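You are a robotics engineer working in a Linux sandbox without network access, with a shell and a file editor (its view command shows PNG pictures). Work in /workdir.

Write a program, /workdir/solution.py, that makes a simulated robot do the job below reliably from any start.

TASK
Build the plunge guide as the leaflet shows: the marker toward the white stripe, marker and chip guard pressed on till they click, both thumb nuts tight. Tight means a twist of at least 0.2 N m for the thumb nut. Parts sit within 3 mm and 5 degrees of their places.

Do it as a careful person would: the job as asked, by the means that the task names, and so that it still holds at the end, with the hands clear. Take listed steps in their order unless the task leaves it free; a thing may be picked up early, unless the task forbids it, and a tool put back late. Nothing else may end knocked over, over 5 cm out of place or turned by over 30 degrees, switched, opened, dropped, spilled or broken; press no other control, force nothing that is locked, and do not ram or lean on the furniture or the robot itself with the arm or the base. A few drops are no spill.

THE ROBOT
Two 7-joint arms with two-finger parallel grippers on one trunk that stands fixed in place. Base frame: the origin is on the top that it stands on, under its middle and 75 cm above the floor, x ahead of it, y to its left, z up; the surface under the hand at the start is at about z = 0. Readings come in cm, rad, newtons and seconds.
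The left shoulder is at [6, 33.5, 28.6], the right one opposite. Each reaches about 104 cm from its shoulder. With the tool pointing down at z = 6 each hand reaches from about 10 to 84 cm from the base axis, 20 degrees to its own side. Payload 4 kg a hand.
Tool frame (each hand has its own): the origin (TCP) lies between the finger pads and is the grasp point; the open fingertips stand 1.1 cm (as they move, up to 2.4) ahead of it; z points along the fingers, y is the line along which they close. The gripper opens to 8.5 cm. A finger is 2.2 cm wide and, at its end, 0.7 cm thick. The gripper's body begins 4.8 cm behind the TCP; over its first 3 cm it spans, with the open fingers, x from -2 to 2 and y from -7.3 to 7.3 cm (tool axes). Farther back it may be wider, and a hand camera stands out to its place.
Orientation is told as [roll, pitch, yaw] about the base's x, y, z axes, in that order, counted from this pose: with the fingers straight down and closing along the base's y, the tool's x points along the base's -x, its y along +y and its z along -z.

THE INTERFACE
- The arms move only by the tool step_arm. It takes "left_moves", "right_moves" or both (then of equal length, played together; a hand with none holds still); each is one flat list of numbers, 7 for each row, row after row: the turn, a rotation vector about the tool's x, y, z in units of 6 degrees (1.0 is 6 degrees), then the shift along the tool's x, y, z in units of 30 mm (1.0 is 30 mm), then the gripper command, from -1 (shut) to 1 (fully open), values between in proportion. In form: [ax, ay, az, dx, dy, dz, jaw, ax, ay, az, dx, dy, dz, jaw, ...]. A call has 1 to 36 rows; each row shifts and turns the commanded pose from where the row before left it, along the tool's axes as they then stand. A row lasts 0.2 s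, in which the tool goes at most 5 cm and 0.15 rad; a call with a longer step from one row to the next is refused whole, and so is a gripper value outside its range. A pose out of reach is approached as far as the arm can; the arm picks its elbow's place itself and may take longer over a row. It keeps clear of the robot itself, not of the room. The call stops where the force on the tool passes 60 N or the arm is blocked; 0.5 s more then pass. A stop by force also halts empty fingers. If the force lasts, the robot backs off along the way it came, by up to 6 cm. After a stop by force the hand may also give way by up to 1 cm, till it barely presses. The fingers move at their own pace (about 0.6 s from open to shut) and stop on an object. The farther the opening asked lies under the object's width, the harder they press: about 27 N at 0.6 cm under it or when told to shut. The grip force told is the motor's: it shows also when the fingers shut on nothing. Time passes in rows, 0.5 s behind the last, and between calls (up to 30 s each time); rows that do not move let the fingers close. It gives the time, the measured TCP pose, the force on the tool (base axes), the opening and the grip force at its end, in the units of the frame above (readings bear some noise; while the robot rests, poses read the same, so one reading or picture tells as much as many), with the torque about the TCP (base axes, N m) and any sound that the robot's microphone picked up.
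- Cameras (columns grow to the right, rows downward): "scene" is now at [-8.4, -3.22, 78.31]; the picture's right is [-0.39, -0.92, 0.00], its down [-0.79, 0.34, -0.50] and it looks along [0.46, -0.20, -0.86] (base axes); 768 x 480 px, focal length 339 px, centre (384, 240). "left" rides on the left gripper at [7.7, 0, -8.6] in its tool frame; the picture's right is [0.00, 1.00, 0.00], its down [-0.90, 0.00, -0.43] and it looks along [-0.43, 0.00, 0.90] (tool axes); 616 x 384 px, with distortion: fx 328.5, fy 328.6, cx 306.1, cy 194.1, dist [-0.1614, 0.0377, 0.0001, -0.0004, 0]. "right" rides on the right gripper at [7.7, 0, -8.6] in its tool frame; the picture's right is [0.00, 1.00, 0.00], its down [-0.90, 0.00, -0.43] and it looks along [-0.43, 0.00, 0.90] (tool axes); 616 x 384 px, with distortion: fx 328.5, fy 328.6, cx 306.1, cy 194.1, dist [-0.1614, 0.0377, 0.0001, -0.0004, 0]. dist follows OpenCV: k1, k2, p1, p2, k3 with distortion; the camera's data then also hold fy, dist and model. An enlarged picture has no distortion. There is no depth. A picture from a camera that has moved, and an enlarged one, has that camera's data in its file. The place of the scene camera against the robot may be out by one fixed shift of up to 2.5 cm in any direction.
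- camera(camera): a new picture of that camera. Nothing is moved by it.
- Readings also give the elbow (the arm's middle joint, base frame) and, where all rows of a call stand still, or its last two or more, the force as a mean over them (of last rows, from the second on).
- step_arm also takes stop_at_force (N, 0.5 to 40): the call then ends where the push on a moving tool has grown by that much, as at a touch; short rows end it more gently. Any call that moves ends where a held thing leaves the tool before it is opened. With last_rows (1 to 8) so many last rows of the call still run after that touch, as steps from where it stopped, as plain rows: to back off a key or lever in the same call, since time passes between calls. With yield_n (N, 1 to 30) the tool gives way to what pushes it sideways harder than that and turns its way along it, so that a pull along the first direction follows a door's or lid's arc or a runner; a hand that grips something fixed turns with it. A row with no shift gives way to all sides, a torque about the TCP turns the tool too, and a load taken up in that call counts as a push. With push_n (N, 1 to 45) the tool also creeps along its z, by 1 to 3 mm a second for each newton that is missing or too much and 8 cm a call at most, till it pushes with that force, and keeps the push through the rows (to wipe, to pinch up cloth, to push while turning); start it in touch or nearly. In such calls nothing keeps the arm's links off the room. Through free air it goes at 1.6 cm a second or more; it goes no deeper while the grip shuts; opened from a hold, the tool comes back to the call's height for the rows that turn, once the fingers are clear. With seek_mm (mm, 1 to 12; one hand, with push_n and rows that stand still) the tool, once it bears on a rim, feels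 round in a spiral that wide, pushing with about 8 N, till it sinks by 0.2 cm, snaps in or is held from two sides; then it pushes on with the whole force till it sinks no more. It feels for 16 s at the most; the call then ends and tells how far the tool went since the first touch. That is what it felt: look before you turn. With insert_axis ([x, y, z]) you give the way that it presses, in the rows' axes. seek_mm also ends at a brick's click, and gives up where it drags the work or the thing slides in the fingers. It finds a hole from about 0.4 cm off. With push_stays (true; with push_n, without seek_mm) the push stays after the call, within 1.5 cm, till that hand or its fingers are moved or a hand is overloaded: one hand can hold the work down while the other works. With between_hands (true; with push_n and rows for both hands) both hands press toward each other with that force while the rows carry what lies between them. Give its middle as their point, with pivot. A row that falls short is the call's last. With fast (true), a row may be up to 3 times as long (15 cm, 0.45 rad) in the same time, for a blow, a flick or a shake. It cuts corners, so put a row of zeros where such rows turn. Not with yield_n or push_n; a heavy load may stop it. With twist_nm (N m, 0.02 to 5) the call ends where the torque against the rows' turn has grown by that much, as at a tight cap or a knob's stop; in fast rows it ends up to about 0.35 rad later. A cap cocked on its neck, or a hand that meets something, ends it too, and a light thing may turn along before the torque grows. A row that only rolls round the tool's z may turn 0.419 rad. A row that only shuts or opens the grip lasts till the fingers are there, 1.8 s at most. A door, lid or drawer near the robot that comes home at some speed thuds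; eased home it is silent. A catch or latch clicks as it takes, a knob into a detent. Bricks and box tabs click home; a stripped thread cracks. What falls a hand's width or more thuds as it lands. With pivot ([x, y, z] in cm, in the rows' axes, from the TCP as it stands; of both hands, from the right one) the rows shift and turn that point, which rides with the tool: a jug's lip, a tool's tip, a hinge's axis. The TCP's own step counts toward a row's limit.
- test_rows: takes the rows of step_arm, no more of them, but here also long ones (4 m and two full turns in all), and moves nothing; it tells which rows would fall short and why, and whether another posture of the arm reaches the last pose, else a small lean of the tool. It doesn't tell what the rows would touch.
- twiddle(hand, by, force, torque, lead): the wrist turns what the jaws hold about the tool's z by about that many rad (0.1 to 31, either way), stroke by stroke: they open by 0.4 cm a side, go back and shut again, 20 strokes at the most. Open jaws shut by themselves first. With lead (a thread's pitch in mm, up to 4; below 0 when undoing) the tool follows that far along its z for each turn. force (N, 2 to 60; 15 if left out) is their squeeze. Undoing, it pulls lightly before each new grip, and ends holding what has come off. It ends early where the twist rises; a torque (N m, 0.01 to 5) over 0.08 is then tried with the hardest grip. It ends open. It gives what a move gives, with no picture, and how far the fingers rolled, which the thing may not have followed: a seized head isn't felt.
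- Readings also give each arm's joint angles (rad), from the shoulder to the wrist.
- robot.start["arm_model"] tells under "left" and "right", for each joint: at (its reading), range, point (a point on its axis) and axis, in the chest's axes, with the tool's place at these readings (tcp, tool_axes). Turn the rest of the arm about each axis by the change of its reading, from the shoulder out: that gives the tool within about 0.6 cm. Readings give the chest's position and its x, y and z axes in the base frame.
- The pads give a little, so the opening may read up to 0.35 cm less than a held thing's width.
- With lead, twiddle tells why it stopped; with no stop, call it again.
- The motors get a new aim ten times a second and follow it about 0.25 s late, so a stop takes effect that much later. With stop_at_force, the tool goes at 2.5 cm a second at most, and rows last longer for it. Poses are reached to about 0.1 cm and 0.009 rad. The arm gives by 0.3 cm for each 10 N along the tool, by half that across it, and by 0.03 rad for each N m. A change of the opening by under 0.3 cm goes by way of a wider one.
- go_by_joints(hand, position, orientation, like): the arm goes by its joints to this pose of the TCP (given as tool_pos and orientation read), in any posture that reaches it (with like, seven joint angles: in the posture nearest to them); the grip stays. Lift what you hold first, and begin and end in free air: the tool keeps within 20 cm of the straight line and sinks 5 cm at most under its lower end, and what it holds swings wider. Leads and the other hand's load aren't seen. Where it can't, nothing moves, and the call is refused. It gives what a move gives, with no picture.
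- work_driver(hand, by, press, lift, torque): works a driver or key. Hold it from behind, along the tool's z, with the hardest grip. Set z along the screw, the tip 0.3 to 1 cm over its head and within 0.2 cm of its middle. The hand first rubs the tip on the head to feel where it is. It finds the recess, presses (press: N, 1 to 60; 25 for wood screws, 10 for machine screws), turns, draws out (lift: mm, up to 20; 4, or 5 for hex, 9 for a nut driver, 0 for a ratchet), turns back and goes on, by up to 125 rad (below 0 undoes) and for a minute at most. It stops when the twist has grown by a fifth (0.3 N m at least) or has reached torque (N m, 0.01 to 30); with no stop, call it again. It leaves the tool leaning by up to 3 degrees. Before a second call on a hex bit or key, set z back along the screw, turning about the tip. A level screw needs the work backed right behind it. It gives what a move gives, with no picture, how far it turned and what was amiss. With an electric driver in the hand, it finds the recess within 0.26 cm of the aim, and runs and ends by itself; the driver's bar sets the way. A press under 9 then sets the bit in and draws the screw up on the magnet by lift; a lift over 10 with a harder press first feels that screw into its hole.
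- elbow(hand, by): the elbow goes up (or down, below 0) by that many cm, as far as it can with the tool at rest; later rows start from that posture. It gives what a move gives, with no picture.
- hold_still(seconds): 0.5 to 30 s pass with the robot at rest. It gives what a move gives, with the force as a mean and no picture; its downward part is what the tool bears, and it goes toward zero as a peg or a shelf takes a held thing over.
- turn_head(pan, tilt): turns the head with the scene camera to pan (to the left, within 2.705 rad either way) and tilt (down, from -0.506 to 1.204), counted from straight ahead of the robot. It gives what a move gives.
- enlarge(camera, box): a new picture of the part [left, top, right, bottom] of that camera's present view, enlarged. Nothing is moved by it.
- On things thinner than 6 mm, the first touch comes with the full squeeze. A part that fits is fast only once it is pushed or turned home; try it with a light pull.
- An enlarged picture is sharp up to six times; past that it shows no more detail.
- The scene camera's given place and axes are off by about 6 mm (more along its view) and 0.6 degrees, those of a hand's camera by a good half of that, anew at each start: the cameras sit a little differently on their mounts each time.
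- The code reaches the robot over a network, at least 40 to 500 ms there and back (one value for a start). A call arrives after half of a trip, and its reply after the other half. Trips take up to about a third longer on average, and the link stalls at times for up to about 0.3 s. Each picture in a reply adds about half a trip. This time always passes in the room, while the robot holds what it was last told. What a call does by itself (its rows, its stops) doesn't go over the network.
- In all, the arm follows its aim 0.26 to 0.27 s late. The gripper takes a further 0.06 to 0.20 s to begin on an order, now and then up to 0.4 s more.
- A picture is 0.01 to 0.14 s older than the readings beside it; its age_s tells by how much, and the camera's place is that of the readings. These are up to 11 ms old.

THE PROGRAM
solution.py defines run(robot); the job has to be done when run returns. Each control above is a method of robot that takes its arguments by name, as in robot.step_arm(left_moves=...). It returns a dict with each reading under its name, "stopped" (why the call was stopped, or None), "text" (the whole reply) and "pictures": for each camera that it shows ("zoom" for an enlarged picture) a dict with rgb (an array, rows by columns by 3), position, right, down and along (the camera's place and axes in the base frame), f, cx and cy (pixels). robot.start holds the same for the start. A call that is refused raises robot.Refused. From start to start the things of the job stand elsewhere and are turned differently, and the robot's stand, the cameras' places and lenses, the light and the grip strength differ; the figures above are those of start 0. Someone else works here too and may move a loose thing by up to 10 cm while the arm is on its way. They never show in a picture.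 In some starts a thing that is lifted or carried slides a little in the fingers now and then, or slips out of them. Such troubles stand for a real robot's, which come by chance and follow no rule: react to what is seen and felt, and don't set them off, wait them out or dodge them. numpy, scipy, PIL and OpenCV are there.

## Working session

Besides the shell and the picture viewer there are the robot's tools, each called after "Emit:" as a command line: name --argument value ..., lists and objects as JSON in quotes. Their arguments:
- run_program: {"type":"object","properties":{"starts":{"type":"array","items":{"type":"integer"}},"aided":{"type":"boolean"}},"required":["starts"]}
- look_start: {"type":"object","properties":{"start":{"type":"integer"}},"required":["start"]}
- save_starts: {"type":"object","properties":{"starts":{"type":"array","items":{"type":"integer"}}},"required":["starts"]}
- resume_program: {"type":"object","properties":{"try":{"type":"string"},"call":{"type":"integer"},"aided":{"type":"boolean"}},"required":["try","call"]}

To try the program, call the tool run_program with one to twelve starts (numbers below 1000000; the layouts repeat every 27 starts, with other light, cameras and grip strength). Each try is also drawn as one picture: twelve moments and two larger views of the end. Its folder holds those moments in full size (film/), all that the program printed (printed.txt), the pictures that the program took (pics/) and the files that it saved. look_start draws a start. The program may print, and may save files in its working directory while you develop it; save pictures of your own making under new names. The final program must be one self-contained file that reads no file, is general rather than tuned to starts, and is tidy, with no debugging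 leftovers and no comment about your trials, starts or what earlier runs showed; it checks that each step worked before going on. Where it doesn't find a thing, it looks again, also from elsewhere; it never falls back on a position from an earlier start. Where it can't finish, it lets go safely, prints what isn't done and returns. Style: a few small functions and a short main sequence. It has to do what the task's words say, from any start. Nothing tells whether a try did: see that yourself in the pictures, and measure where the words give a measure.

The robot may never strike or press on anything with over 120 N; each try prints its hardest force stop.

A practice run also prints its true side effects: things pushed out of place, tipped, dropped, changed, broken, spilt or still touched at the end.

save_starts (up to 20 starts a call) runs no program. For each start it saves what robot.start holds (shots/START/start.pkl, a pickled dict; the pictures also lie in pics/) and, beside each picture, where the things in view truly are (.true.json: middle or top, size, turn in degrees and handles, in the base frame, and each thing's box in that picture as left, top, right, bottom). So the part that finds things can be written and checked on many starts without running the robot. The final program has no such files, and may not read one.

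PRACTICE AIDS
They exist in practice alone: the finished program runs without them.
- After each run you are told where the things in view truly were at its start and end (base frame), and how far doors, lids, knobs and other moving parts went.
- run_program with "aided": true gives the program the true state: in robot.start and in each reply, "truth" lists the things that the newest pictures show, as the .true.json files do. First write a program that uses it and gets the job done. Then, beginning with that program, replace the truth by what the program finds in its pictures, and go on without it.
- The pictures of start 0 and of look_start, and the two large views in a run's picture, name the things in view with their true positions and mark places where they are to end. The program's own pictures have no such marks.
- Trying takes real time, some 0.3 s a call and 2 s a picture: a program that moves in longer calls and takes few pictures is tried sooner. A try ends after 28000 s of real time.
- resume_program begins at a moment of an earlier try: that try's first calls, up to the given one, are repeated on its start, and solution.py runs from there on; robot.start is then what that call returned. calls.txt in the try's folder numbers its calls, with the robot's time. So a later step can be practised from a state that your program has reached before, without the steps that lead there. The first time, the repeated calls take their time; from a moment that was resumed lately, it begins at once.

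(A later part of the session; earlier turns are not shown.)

Emit:
run_program --starts '[54,55,56,57,58,59,60,61,62,63,64,65]'

```text
start 54: the program ran to its end; ended at 830 s after 334 calls; force stops 0; side effects: none; picture: runs/026_start54/film.png
truly, at the start (base frame, cm): plunge guide base middle [27.4, -0.9, 8.6], turned -59.0 degrees; drill bush middle [12.7, 8.2, 1.4], turned -89.0 degrees; green spring middle [34.3, 14.3, 2.8], turned -78.0 degrees; green spring middle [39.4, 17.2, 2.8], turned -45.0 degrees; guide carriage middle [8.2, -13.9, 1.5], turned -124.0 degrees; flanged bearing middle [27.4, 27.3, 1.2], turned -72.0 degrees; drill spindle middle [36.2, 26.1, 7.8], turned -66.0 degrees; guide bridge middle [28.2, -32.7, 1.6], turned -25.0 degrees; chip guard middle [24.6, 17.3, 1.7], turned -121.0 degrees; thumb nut middle [39.7, -12.7, 0.9], turned -93.0 degrees; thumb nut middle [33.3, -22.5, 0.9], turned -89.0 degrees; leaflet middle [53.6, -8.7, 13.3], turned -92.0 degrees; spindle stand middle [36.3, 26.0, 3.0], turned -66.0 degrees; bridge rest middle [28.2, -32.7, 0.5], turned -27.0 degrees
truly, at the end (base frame, cm): plunge guide base middle [27.3, -0.9, 8.6], turned -58.0 degrees; drill bush middle [27.3, -1.0, 1.8], turned -88.0 degrees; green spring middle [30.2, -5.6, 4.6], turned -81.0 degrees; green spring middle [24.4, 3.7, 4.6], turned -44.0 degrees; guide carriage middle [25.9, -1.8, 8.8], turned -58.0 degrees; flanged bearing middle [27.3, -1.0, 10.3], turned -25.0 degrees; drill spindle middle [27.3, -1.0, 9.7], turned -118.0 degrees; guide bridge middle [27.2, -1.0, 15.6], turned -58.0 degrees; chip guard middle [27.3, -0.9, 3.5], turned -119.0 degrees; tracking marker middle [23.9, -3.0,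 10.2], turned 86.0 degrees; thumb nut middle [24.4, 3.7, 17.1], turned -95.0 degrees; thumb nut middle [30.2, -5.6, 17.1], turned -62.0 degrees

start 55: the program ran to its end; ended at 932 s after 345 calls; force stops 0; side effects: none; picture: runs/026_start55/film.png
truly, at the start (base frame, cm): plunge guide base middle [21.8, 0.5, 8.6], turned -97.0 degrees; drill bush middle [12.3, 6.8, 1.4], turned -95.0 degrees; green spring middle [28.7, 14.6, 2.8], turned -65.0 degrees; green spring middle [16.8, 14.4, 2.8], turned -56.0 degrees; guide carriage middle [16.8, -18.8, 1.5], turned -73.0 degrees; flanged bearing middle [10.7, 22.7, 1.2], turned -69.0 degrees; drill spindle middle [27.2, 32.2, 7.8], turned -83.0 degrees; guide bridge middle [29.5, -36.9, 1.6], turned -16.0 degrees; chip guard middle [9.0, 14.4, 1.7], turned -108.0 degrees; tracking marker middle [13.3, -31.4, 1.7], turned -84.0 degrees; thumb nut middle [29.0, -13.3, 0.9], turned -87.0 degrees; thumb nut middle [26.9, -22.4, 0.9], turned -69.0 degrees; leaflet middle [50.3, -2.6, 13.3], turned -111.0 degrees; spindle stand middle [27.2, 32.1, 3.0], turned -83.0 degrees
truly, at the end (base frame, cm): plunge guide base middle [21.8, 0.6, 8.6], turned -97.0 degrees; drill bush middle [21.8, 0.6, 1.8], turned -148.0 degrees; green spring middle [21.0, -4.8, 4.6], turned -62.0 degrees; green spring middle [22.4, 5.9, 4.6], turned -74.0 degrees; guide carriage middle [20.2, 0.7, 8.8], turned -97.0 degrees; flanged bearing middle [21.8, 0.6, 10.3], turned 13.0 degrees; drill spindle middle [21.8, 0.6, 9.7], turned -156.0 degrees; guide bridge middle [21.7, 0.6, 15.6], turned -97.0 degrees; chip guard middle [21.8, 0.6, 3.5], turned -131.0 degrees; tracking marker middle [17.8, 1.1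, 10.2], turned -76.0 degrees; thumb nut middle [21.1, -4.9, 17.1], turned -101.0 degrees; thumb nut middle [22.5, 6.0, 17.1], turned -65.0 degrees

start 56: the program ran to its end; ended at 924 s after 373 calls; force stops 0; side effects: none; picture: runs/026_start56/film.png
truly, at the start (base frame, cm): plunge guide base middle [23.5, -1.7, 8.6], turned -97.0 degrees; drill bush middle [21.4, 14.2, 1.4], turned -82.0 degrees; green spring middle [27.3, 14.9, 2.8], turned -83.0 degrees; green spring middle [29.9, 19.4, 2.8], turned -10.0 degrees; guide carriage middle [19.0, -21.0, 1.5], turned -80.0 degrees; flanged bearing middle [11.6, 26.1, 1.2], turned -118.0 degrees; drill spindle middle [30.5, 27.4, 7.8], turned -110.0 degrees; guide bridge middle [19.7, -34.2, 1.6], turned 12.0 degrees; chip guard middle [9.8, 11.5, 1.7], turned -90.0 degrees; tracking marker middle [27.7, -28.4, 1.7], turned -94.0 degrees; thumb nut middle [30.4, -16.4, 0.9], turned -101.0 degrees; thumb nut middle [31.9, -22.2, 0.9], turned -105.0 degrees; leaflet middle [52.5, 0.8, 13.3], turned -72.0 degrees; spindle stand middle [30.5, 27.3, 3.0], turned -110.0 degrees
truly, at the end (base frame, cm): plunge guide base middle [23.4, -1.7, 8.6], turned -97.0 degrees; drill bush middle [23.5, -1.7, 1.8], turned -89.0 degrees; green spring middle [24.2, 3.8, 4.6], turned -69.0 degrees; green spring middle [22.7, -7.2, 4.6], turned -6.0 degrees; guide carriage middle [21.9, -1.5, 8.8], turned -97.0 degrees; flanged bearing middle [23.5, -1.7, 10.3], turned 8.0 degrees; drill spindle middle [23.5, -1.7, 9.7], turned -157.0 degrees; guide bridge middle [23.5, -1.7, 15.6], turned -97.0 degrees; chip guard middle [23.4, -1.7, 3.5], turned 35.0 degrees; tracking marker middle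 [19.5, -1.2, 10.2], turned 169.0 degrees; thumb nut middle [22.8, -7.1, 17.1], turned -110.0 degrees; thumb nut middle [24.1, 3.8, 17.1], turned -116.0 degrees
the fingers missed the chip guard; looking again
the carriage slipped out; looking again

start 57: the program ran to its end; ended at 935 s after 361 calls; force stops 0; side effects: none; picture: runs/026_start57/film.png
truly, at the start (base frame, cm): plunge guide base middle [23.4, 8.2, 8.6], turned -93.0 degrees; drill bush middle [12.4, 10.6, 1.4], turned -65.0 degrees; green spring middle [22.5, 22.0, 2.8], turned -72.0 degrees; green spring middle [33.1, 18.4, 2.8], turned -25.0 degrees; guide carriage middle [22.6, -10.0, 1.5], turned -93.0 degrees; drill spindle middle [37.1, 34.4, 7.8], turned -52.0 degrees; guide bridge middle [28.3, -24.3, 1.6], turned 12.0 degrees; chip guard middle [8.0, 18.7, 1.7], turned -96.0 degrees; tracking marker middle [13.1, -27.7, 1.7], turned -127.0 degrees; thumb nut middle [34.2, -2.3, 0.9], turned -106.0 degrees; thumb nut middle [30.4, -7.7, 0.9], turned -82.0 degrees; leaflet middle [51.8, 4.4, 13.3], turned -102.0 degrees; spindle stand middle [37.2, 34.3, 3.0], turned -52.0 degrees; bridge rest middle [28.3, -24.3, 0.5], turned 10.0 degrees
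truly, at the end (base frame, cm): plunge guide base middle [23.4, 8.2, 8.6], turned -93.0 degrees; drill bush middle [23.4, 8.2, 1.8], turned -95.0 degrees; green spring middle [23.7, 13.6, 4.6], turned -71.0 degrees; green spring middle [23.1, 2.7, 4.6], turned -5.0 degrees; guide carriage middle [21.8, 8.3, 8.8], turned -93.0 degrees; flanged bearing middle [23.5, 8.2, 10.3], turned -138.0 degrees; drill spindle middle [23.5, 8.2, 9.7], turned -108.0 degrees; guide bridge middle [23.4, 8.2, 15.6], turned -93.0 degrees; chip guard middle [23.4, 8.2, 3.5], turned -83.0 degrees; tracking marker middle [19.4, 8.4, 10.2], turned 20.0 degrees; thumb nut middle [23.1, 2.7, 17.1], turned -84.0 degrees; thumb nut middle [23.7, 13.7, 17.1], turned -89.0 degrees
the fingers missed the thumb nut; looking again

start 58: the program ran to its end; ended at 979 s after 402 calls; force stops 0; side effects: none; picture: runs/026_start58/film.png
truly, at the start (base frame, cm): plunge guide base middle [20.9, 19.7, 8.6], turned -92.0 degrees; drill bush middle [15.4, 34.1, 1.4], turned -101.0 degrees; green spring middle [30.4, 19.5, 2.8], turned -69.0 degrees; green spring middle [21.1, 34.3, 2.8], turned -19.0 degrees; guide carriage middle [16.6, 1.1, 1.5], turned -111.0 degrees; drill spindle middle [38.4, 34.8, 7.8], turned -51.0 degrees; guide bridge middle [20.1, -12.1, 1.6], turned -12.0 degrees; chip guard middle [23.8, 44.2, 1.7], turned -103.0 degrees; tracking marker middle [11.3, -22.7, 1.7], turned -85.0 degrees; thumb nut middle [29.9, 6.8, 0.9], turned -98.0 degrees; thumb nut middle [31.6, -5.4, 0.9], turned -86.0 degrees; leaflet middle [48.0, 5.0, 13.3], turned -94.0 degrees; bridge rest middle [20.1, -12.1, 0.5], turned -14.0 degrees; spindle stand middle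 [38.5, 34.7, 3.0], turned -51.0 degrees
truly, at the end (base frame, cm): plunge guide base middle [20.9, 19.7, 8.6], turned -93.0 degrees; drill bush middle [20.9, 19.7, 1.8], turned -61.0 degrees; green spring middle [21.1, 25.2, 4.6], turned -69.0 degrees; green spring middle [20.6, 14.3, 4.6], turned -61.0 degrees; guide carriage middle [19.3, 19.8, 8.8], turned -93.0 degrees; flanged bearing middle [20.9, 19.7, 10.3], turned 102.0 degrees; drill spindle middle [20.9, 19.7, 9.7], turned -108.0 degrees; guide bridge middle [20.9, 19.7, 15.6], turned -93.0 degrees; chip guard middle [20.9, 19.7, 3.5], turned -117.0 degrees; tracking marker middle [16.9, 19.9, 10.2], turned -132.0 degrees; thumb nut middle [20.6, 14.2, 17.1], turned -96.0 degrees; thumb nut middle [21.1, 25.2, 17.1], turned -21.0 degrees
the fingers missed the chip guard; looking again

start 59: the program ran to its end; ended at 1000 s after 394 calls; force stops 0; side effects: none; picture: runs/026_start59/film.png
truly, at the start (base frame, cm): plunge guide base middle [26.5, 18.1, 8.6], turned -80.0 degrees; drill bush middle [14.0, 26.7, 1.4], turned -80.0 degrees; green spring middle [30.8, 30.6, 2.8], turned -75.0 degrees; green spring middle [20.8, 33.1, 2.8], turned 8.0 degrees; guide carriage middle [16.0, -0.8, 1.5], turned -86.0 degrees; drill spindle middle [36.4, 43.8, 7.8], turned -85.0 degrees; guide bridge middle [25.9, -16.2, 1.6], turned -4.0 degrees; chip guard middle [26.5, 41.2, 1.7], turned -54.0 degrees; tracking marker middle [30.7, -10.6, 1.7], turned -119.0 degrees; thumb nut middle [30.8, 4.0, 0.9], turned -121.0 degrees; thumb nut middle [30.2, -4.7, 0.9], turned -101.0 degrees; leaflet middle [50.5, 14.9, 13.3], turned -103.0 degrees; spindle stand middle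 [36.4, 43.7, 3.0], turned -85.0 degrees; bridge rest middle [25.9, -16.2, 0.5], turned -6.0 degrees
truly, at the end (base frame, cm): plunge guide base middle [26.4, 18.0, 8.6], turned -81.0 degrees; drill bush middle [26.4, 18.0, 1.8], turned -108.0 degrees; green spring middle [27.3, 12.7, 4.6], turned -79.0 degrees; green spring middle [25.5, 23.4, 4.6], turned -2.0 degrees; guide carriage middle [24.8, 17.8, 8.8], turned -81.0 degrees; flanged bearing middle [26.4, 18.1, 10.3], turned 158.0 degrees; drill spindle middle [26.4, 18.1, 9.7], turned -127.0 degrees; guide bridge middle [26.4, 18.0, 15.6], turned -80.0 degrees; chip guard middle [26.4, 18.0, 3.5], turned -71.0 degrees; tracking marker middle [22.4, 17.4, 10.2], turned -154.0 degrees; thumb nut middle [25.5, 23.5, 17.1], turned -105.0 degrees; thumb nut middle [27.3, 12.6, 17.1], turned -74.0 degrees
the fingers missed the thumb nut; looking again

start 60: the program ran to its end; ended at 1161 s after 429 calls; force stops 0; side effects: none; picture: runs/026_start60/film.png
truly, at the start (base frame, cm): plunge guide base middle [26.0, 19.8, 8.6], turned -91.0 degrees; drill bush middle [16.3, 28.2, 1.4], turned -114.0 degrees; green spring middle [33.3, 34.0, 2.8], turned -71.0 degrees; green spring middle [21.5, 35.2, 2.8], turned 2.0 degrees; guide carriage middle [12.4, 10.5, 1.5], turned -89.0 degrees; drill spindle middle [36.3, 48.0, 7.8], turned -107.0 degrees; guide bridge middle [29.8, -13.2, 1.6], turned 0.0 degrees; chip guard middle [24.9, 44.9, 1.7], turned -64.0 degrees; tracking marker middle [12.8, -20.3, 1.7], turned -104.0 degrees; thumb nut middle [25.8, 7.7, 0.9], turned -85.0 degrees; thumb nut middle [28.5, 2.8, 0.9], turned -55.0 degrees; leaflet middle [51.7,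 19.3, 13.3], turned -100.0 degrees; bridge rest middle [29.8, -13.2, 0.5], turned -2.0 degrees; spindle stand middle [36.3, 47.9, 3.0], turned -107.0 degrees
truly, at the end (base frame, cm): plunge guide base middle [26.0, 19.8, 8.6], turned -91.0 degrees; drill bush middle [26.0, 19.8, 1.8], turned -129.0 degrees; green spring middle [25.9, 14.3, 4.6], turned -139.0 degrees; green spring middle [26.1, 25.2, 4.6], turned -9.0 degrees; guide carriage middle [24.4, 19.8, 8.8], turned -91.0 degrees; flanged bearing middle [26.1, 19.8, 10.3], turned 131.0 degrees; drill spindle middle [26.1, 19.8, 9.7], turned 150.0 degrees; guide bridge middle [26.0, 19.8, 15.6], turned 89.0 degrees; chip guard middle [26.0, 19.8, 3.5], turned 40.0 degrees; tracking marker middle [22.0, 19.8, 10.2], turned -89.0 degrees; thumb nut middle [26.1, 25.3, 17.1], turned -87.0 degrees; thumb nut middle [26.0, 14.3, 17.1], turned -43.0 degrees
the bearing slipped out; looking again

start 61: the program ran to its end; ended at 881 s after 339 calls; force stops 0; side effects: none; picture: runs/026_start61/film.png
truly, at the start (base frame, cm): plunge guide base middle [23.1, -10.8, 8.6], turned -108.0 degrees; drill bush middle [7.8, -6.2, 1.4], turned -73.0 degrees; green spring middle [34.1, -5.8, 2.8], turned -88.0 degrees; green spring middle [25.8, 11.5, 2.8], turned 1.0 degrees; guide carriage middle [18.6, -32.9, 1.5], turned -96.0 degrees; flanged bearing middle [7.5, 15.6, 1.2], turned -62.0 degrees; drill spindle middle [33.6, 18.8, 7.8], turned -125.0 degrees; guide bridge middle [37.7, -43.0, 1.6], turned 16.0 degrees; chip guard middle [18.1, 6.4, 1.7], turned -65.0 degrees; thumb nut middle [31.6, -26.7, 0.9], turned -93.0 degrees; thumb nut middle [31.4, -33.5, 0.9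], turned -64.0 degrees; leaflet middle [51.6, -14.8, 13.3], turned -96.0 degrees; bridge rest middle [37.7, -43.0, 0.5], turned 14.0 degrees; spindle stand middle [33.5, 18.8, 3.0], turned -125.0 degrees
truly, at the end (base frame, cm): plunge guide base middle [23.1, -10.8, 8.6], turned -108.0 degrees; drill bush middle [23.1, -10.8, 1.8], turned -77.0 degrees; green spring middle [21.4, -16.1, 4.6], turned -104.0 degrees; green spring middle [24.8, -5.6, 4.6], turned -1.0 degrees; guide carriage middle [21.6, -10.3, 8.8], turned -108.0 degrees; flanged bearing middle [23.1, -10.8, 10.3], turned -19.0 degrees; drill spindle middle [23.1, -10.9, 9.7], turned -151.0 degrees; guide bridge middle [23.1, -10.8, 15.6], turned 72.0 degrees; chip guard middle [23.1, -10.8, 3.5], turned -74.0 degrees; tracking marker middle [19.3, -9.6, 10.2], turned -41.0 degrees; thumb nut middle [21.4, -16.1, 17.1], turned -10.0 degrees; thumb nut middle [24.8, -5.6, 17.1], turned 32.0 degrees

start 62: the program ran to its end; ended at 975 s after 390 calls; force stops 0; side effects: none; picture: runs/026_start62/film.png
truly, at the start (base frame, cm): plunge guide base middle [25.6, 2.3, 8.6], turned -88.0 degrees; drill bush middle [22.0, 15.4, 1.4], turned -61.0 degrees; green spring middle [16.6, 19.6, 2.8], turned -56.0 degrees; green spring middle [29.8, 23.7, 2.8], turned 12.0 degrees; guide carriage middle [22.0, -16.4, 1.5], turned -88.0 degrees; flanged bearing middle [17.3, 36.6, 1.2], turned -101.0 degrees; drill spindle middle [32.0, 33.3, 7.8], turned -57.0 degrees; guide bridge middle [33.6, -31.6, 1.6], turned 1.0 degrees; chip guard middle [8.5, 14.9, 1.7], turned -58.0 degrees; tracking marker middle [30.6, -25.2, 1.7], turned -61.0 degrees; thumb nut middle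 [29.8, -12.0, 0.9], turned -72.0 degrees; thumb nut middle [35.5, -13.5, 0.9], turned -119.0 degrees; leaflet middle [49.0, 1.9, 13.3], turned -91.0 degrees; spindle stand middle [32.0, 33.2, 3.0], turned -57.0 degrees; bridge rest middle [33.6, -31.6, 0.5], turned -1.0 degrees
truly, at the end (base frame, cm): plunge guide base middle [25.6, 2.2, 8.6], turned -88.0 degrees; drill bush middle [25.6, 2.2, 1.8], turned -88.0 degrees; green spring middle [25.3, 7.7, 4.6], turned -77.0 degrees; green spring middle [25.8, -3.3, 4.6], turned 27.0 degrees; guide carriage middle [24.0, 2.2, 8.8], turned -88.0 degrees; flanged bearing middle [25.6, 2.2, 10.3], turned -161.0 degrees; drill spindle middle [25.7, 2.2, 9.7], turned -117.0 degrees; guide bridge middle [25.6, 2.2, 15.6], turned 92.0 degrees; chip guard middle [25.6, 2.2, 3.5], turned 5.0 degrees; tracking marker middle [21.6, 2.1, 10.2], turned 2.0 degrees; thumb nut middle [25.4, 7.7, 17.1], turned -73.0 degrees; thumb nut middle [25.8, -3.3, 17.1], turned -44.0 degrees
the fingers missed the chip guard; looking again
the spindle isn't seen in its place; looking again

start 63: the program ran to its end; ended at 1304 s after 510 calls; force stops 0; side effects: none; picture: runs/026_start63/film.png
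truly, at the start (base frame, cm): plunge guide base middle [20.0, 19.5, 8.6], turned -70.0 degrees; drill bush middle [19.7, 33.3, 1.4], turned -107.0 degrees; green spring middle [32.1, 24.4, 2.8], turned -60.0 degrees; green spring middle [28.6, 36.4, 2.8], turned -50.0 degrees; guide carriage middle [12.1, -2.7, 1.5], turned -78.0 degrees; flanged bearing middle [21.4, 50.0, 1.2], turned -101.0 degrees; drill spindle middle [30.6, 49.6, 7.8], turned -71.0 degrees; guide bridge middle [13.2, -16.2, 1.6], turned 4.0 degrees; chip guard middle [21.7, 39.9, 1.7], turned -67.0 degrees; tracking marker middle [25.7, -15.2, 1.7], turned -89.0 degrees; thumb nut middle [21.7, 2.2, 0.9], turned -59.0 degrees; thumb nut middle [32.1, -2.0, 0.9], turned -52.0 degrees; leaflet middle [52.0, 32.0, 13.3], turned -96.0 degrees; spindle stand middle [30.7, 49.5, 3.0], turned -71.0 degrees
truly, at the end (base frame, cm): plunge guide base middle [20.1, 19.5, 8.6], turned -70.0 degrees; drill bush middle [20.1, 19.5, 1.8], turned 108.0 degrees; green spring middle [18.2, 24.8, 4.6], turned -121.0 degrees; green spring middle [21.9, 14.4, 4.6], turned -71.0 degrees; guide carriage middle [18.6, 19.0, 8.8], turned -71.0 degrees; flanged bearing middle [20.1, 19.5, 10.3], turned -8.0 degrees; drill spindle middle [20.1, 19.5, 9.7], turned -129.0 degrees; guide bridge middle [20.1, 19.6, 15.6], turned -71.0 degrees; chip guard middle [20.1, 19.5, 3.5], turned -107.0 degrees; tracking marker middle [16.3, 18.2, 10.2], turned -114.0 degrees; thumb nut middle [22.0, 14.4, 17.1], turned -36.0 degrees; thumb nut middle [18.3, 24.7, 17.1], turned -36.0 degrees
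the bearing slipped out; looking again
the bearing isn't where it was; looking again
the fingers missed the thumb nut; looking again

start 64: the program ran to its end; ended at 849 s after 333 calls; force stops 0; side effects: none; picture: runs/026_start64/film.png
truly, at the start (base frame, cm): plunge guide base middle [24.5, 7.8, 8.6], turned -91.0 degrees; drill bush middle [14.1, 13.3, 1.4], turned -112.0 degrees; green spring middle [30.6, 23.7, 2.8], turned -58.0 degrees; green spring middle [14.2, 21.4, 2.8], turned 17.0 degrees; guide carriage middle [12.4, -6.6, 1.5], turned -88.0 degrees; flanged bearing middle [17.2, 38.0, 1.2], turned -67.0 degrees; drill spindle middle [29.4, 41.3, 7.8], turned -83.0 degrees; guide bridge middle [36.0, -21.8, 1.6], turned -11.0 degrees; chip guard middle [23.7, 24.0, 1.7], turned -84.0 degrees; tracking marker middle [27.0, -27.9, 1.7], turned -59.0 degrees; thumb nut middle [29.1, -6.4, 0.9], turned -111.0 degrees; thumb nut middle [40.2, -9.5, 0.9], turned -63.0 degrees; leaflet middle [51.8, 16.6, 13.3], turned -93.0 degrees; spindle stand middle [29.4, 41.2, 3.0], turned -83.0 degrees; bridge rest middle [36.0, -21.8, 0.5], turned -13.0 degrees
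truly, at the end (base frame, cm): plunge guide base middle [24.5, 7.9, 8.6], turned -91.0 degrees; drill bush middle [24.5, 7.9, 1.8], turned -151.0 degrees; green spring middle [24.6, 13.3, 4.6], turned -42.0 degrees; green spring middle [24.4, 2.4, 4.6], turned 10.0 degrees; guide carriage middle [22.9, 7.9, 8.8], turned -91.0 degrees; flanged bearing middle [24.5, 7.9, 10.3], turned 20.0 degrees; drill spindle middle [24.5, 7.9, 9.7], turned -149.0 degrees; guide bridge middle [24.4, 7.9, 15.6], turned 89.0 degrees; chip guard middle [24.5, 7.9, 3.5], turned -84.0 degrees; tracking marker middle [20.5, 7.9, 10.2], turned 16.0 degrees; thumb nut middle [24.5, 13.3, 17.1], turned -57.0 degrees; thumb nut middle [24.4, 2.4, 17.1], turned 47.0 degrees

start 65: the program ran to its end; ended at 1270 s after 515 calls; force stops 0; side effects: none; picture: runs/026_start65/film.png
truly, at the start (base frame, cm): plunge guide base middle [7.3, -17.6, 8.6], turned -94.0 degrees; drill bush middle [-3.8, -15.3, 1.4], turned -118.0 degrees; green spring middle [9.9, -0.6, 2.8], turned -115.0 degrees; green spring middle [19.5, 1.6, 2.8], turned -60.0 degrees; guide carriage middle [-5.4, -35.5, 1.5], turned -85.0 degrees; flanged bearing middle [-5.2, 9.2, 1.2], turned -65.0 degrees; drill spindle middle [13.2, 17.8, 7.8], turned -105.0 degrees; guide bridge middle [5.3, -50.9, 1.6], turned 0.0 degrees; chip guard middle [10.6, 7.6, 1.7], turned -55.0 degrees; tracking marker middle [0.7, -58.9, 1.7], turned -101.0 degrees; thumb nut middle [17.3, -19.7, 0.9], turned -106.0 degrees; thumb nut middle [22.5, -27.4, 0.9], turned -80.0 degrees; leaflet middle [37.9, -29.9, 13.3], turned -87.0 degrees; spindle stand middle [13.2, 17.7, 3.0], turned -105.0 degrees
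truly, at the end (base frame, cm): plunge guide base middle [30.1, 4.2, 8.6], turned -90.0 degrees; drill bush middle [30.1, 4.2, 1.8], turned -58.0 degrees; green spring middle [30.1, -1.3, 4.6], turned -47.0 degrees; green spring middle [30.1, 9.7, 4.6], turned -74.0 degrees; guide carriage middle [28.5, 4.1, 8.8], turned -90.0 degrees; flanged bearing middle [30.1, 4.2, 10.3], turned 133.0 degrees; drill spindle middle [30.1, 4.2, 9.7], turned -120.0 degrees; guide bridge middle [30.0, 4.2, 15.6], turned 90.0 degrees; chip guard middle [30.1, 4.2, 3.5], turned -40.0 degrees; tracking marker middle [26.1, 4.1, 10.2], turned -177.0 degrees; thumb nut middle [30.1, -1.3, 17.1], turned -22.0 degrees; thumb nut middle [30.0, 9.7, 17.1], turned 49.0 degrees
```

```bash
cd /workdir && ls runs/026_start56 && head -c 600 runs/026_start56/calls.txt; grep -n "twiddle" runs/026_start56/calls.txt | cut -c1-300; cat runs/026_start56/printed.txt
```

```text
calls.txt
film
film.png
pics
printed.txt
solution.py
1 1.7 s step_arm
2 3.1 s step_arm
3 11.9 s go_by_joints
4 19.7 s go_by_joints
5 22.0 s go_by_joints
6 22.1 s camera
7 24.5 s go_by_joints
8 24.5 s camera
9 26.6 s enlarge
10 32.1 s go_by_joints
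11 35.8 s go_by_joints
12 35.9 s enlarge
13 40.8 s go_by_joints
14 40.9 s enlarge
15 45.8 s go_by_joints
16 45.8 s enlarge
17 55.0 s go_by_joints
18 59.2 s go_by_joints
19 59.3 s enlarge
20 64.2 s go_by_joints
21 64.3 s enlarge
22 69.2 s go_by_joints
23 69.3 s enlarge
24 78.9 s go_by_joints
25 81.7 s go_by_joints
26 81.8 s camera
27 84.7 s go_by_joints
28 84.7 s camera
29 84.9 s enlarge
30 85.4 s enlarg337:337 594.5 s twiddle
338:338 666.2 s twiddle
339:339 704.9 s twiddle
365:365 802.1 s twiddle
366:366 874.1 s twiddle
367:367 913.2 s twiddle
the fingers missed the chip guard; looking again
the carriage slipped out; looking again
```

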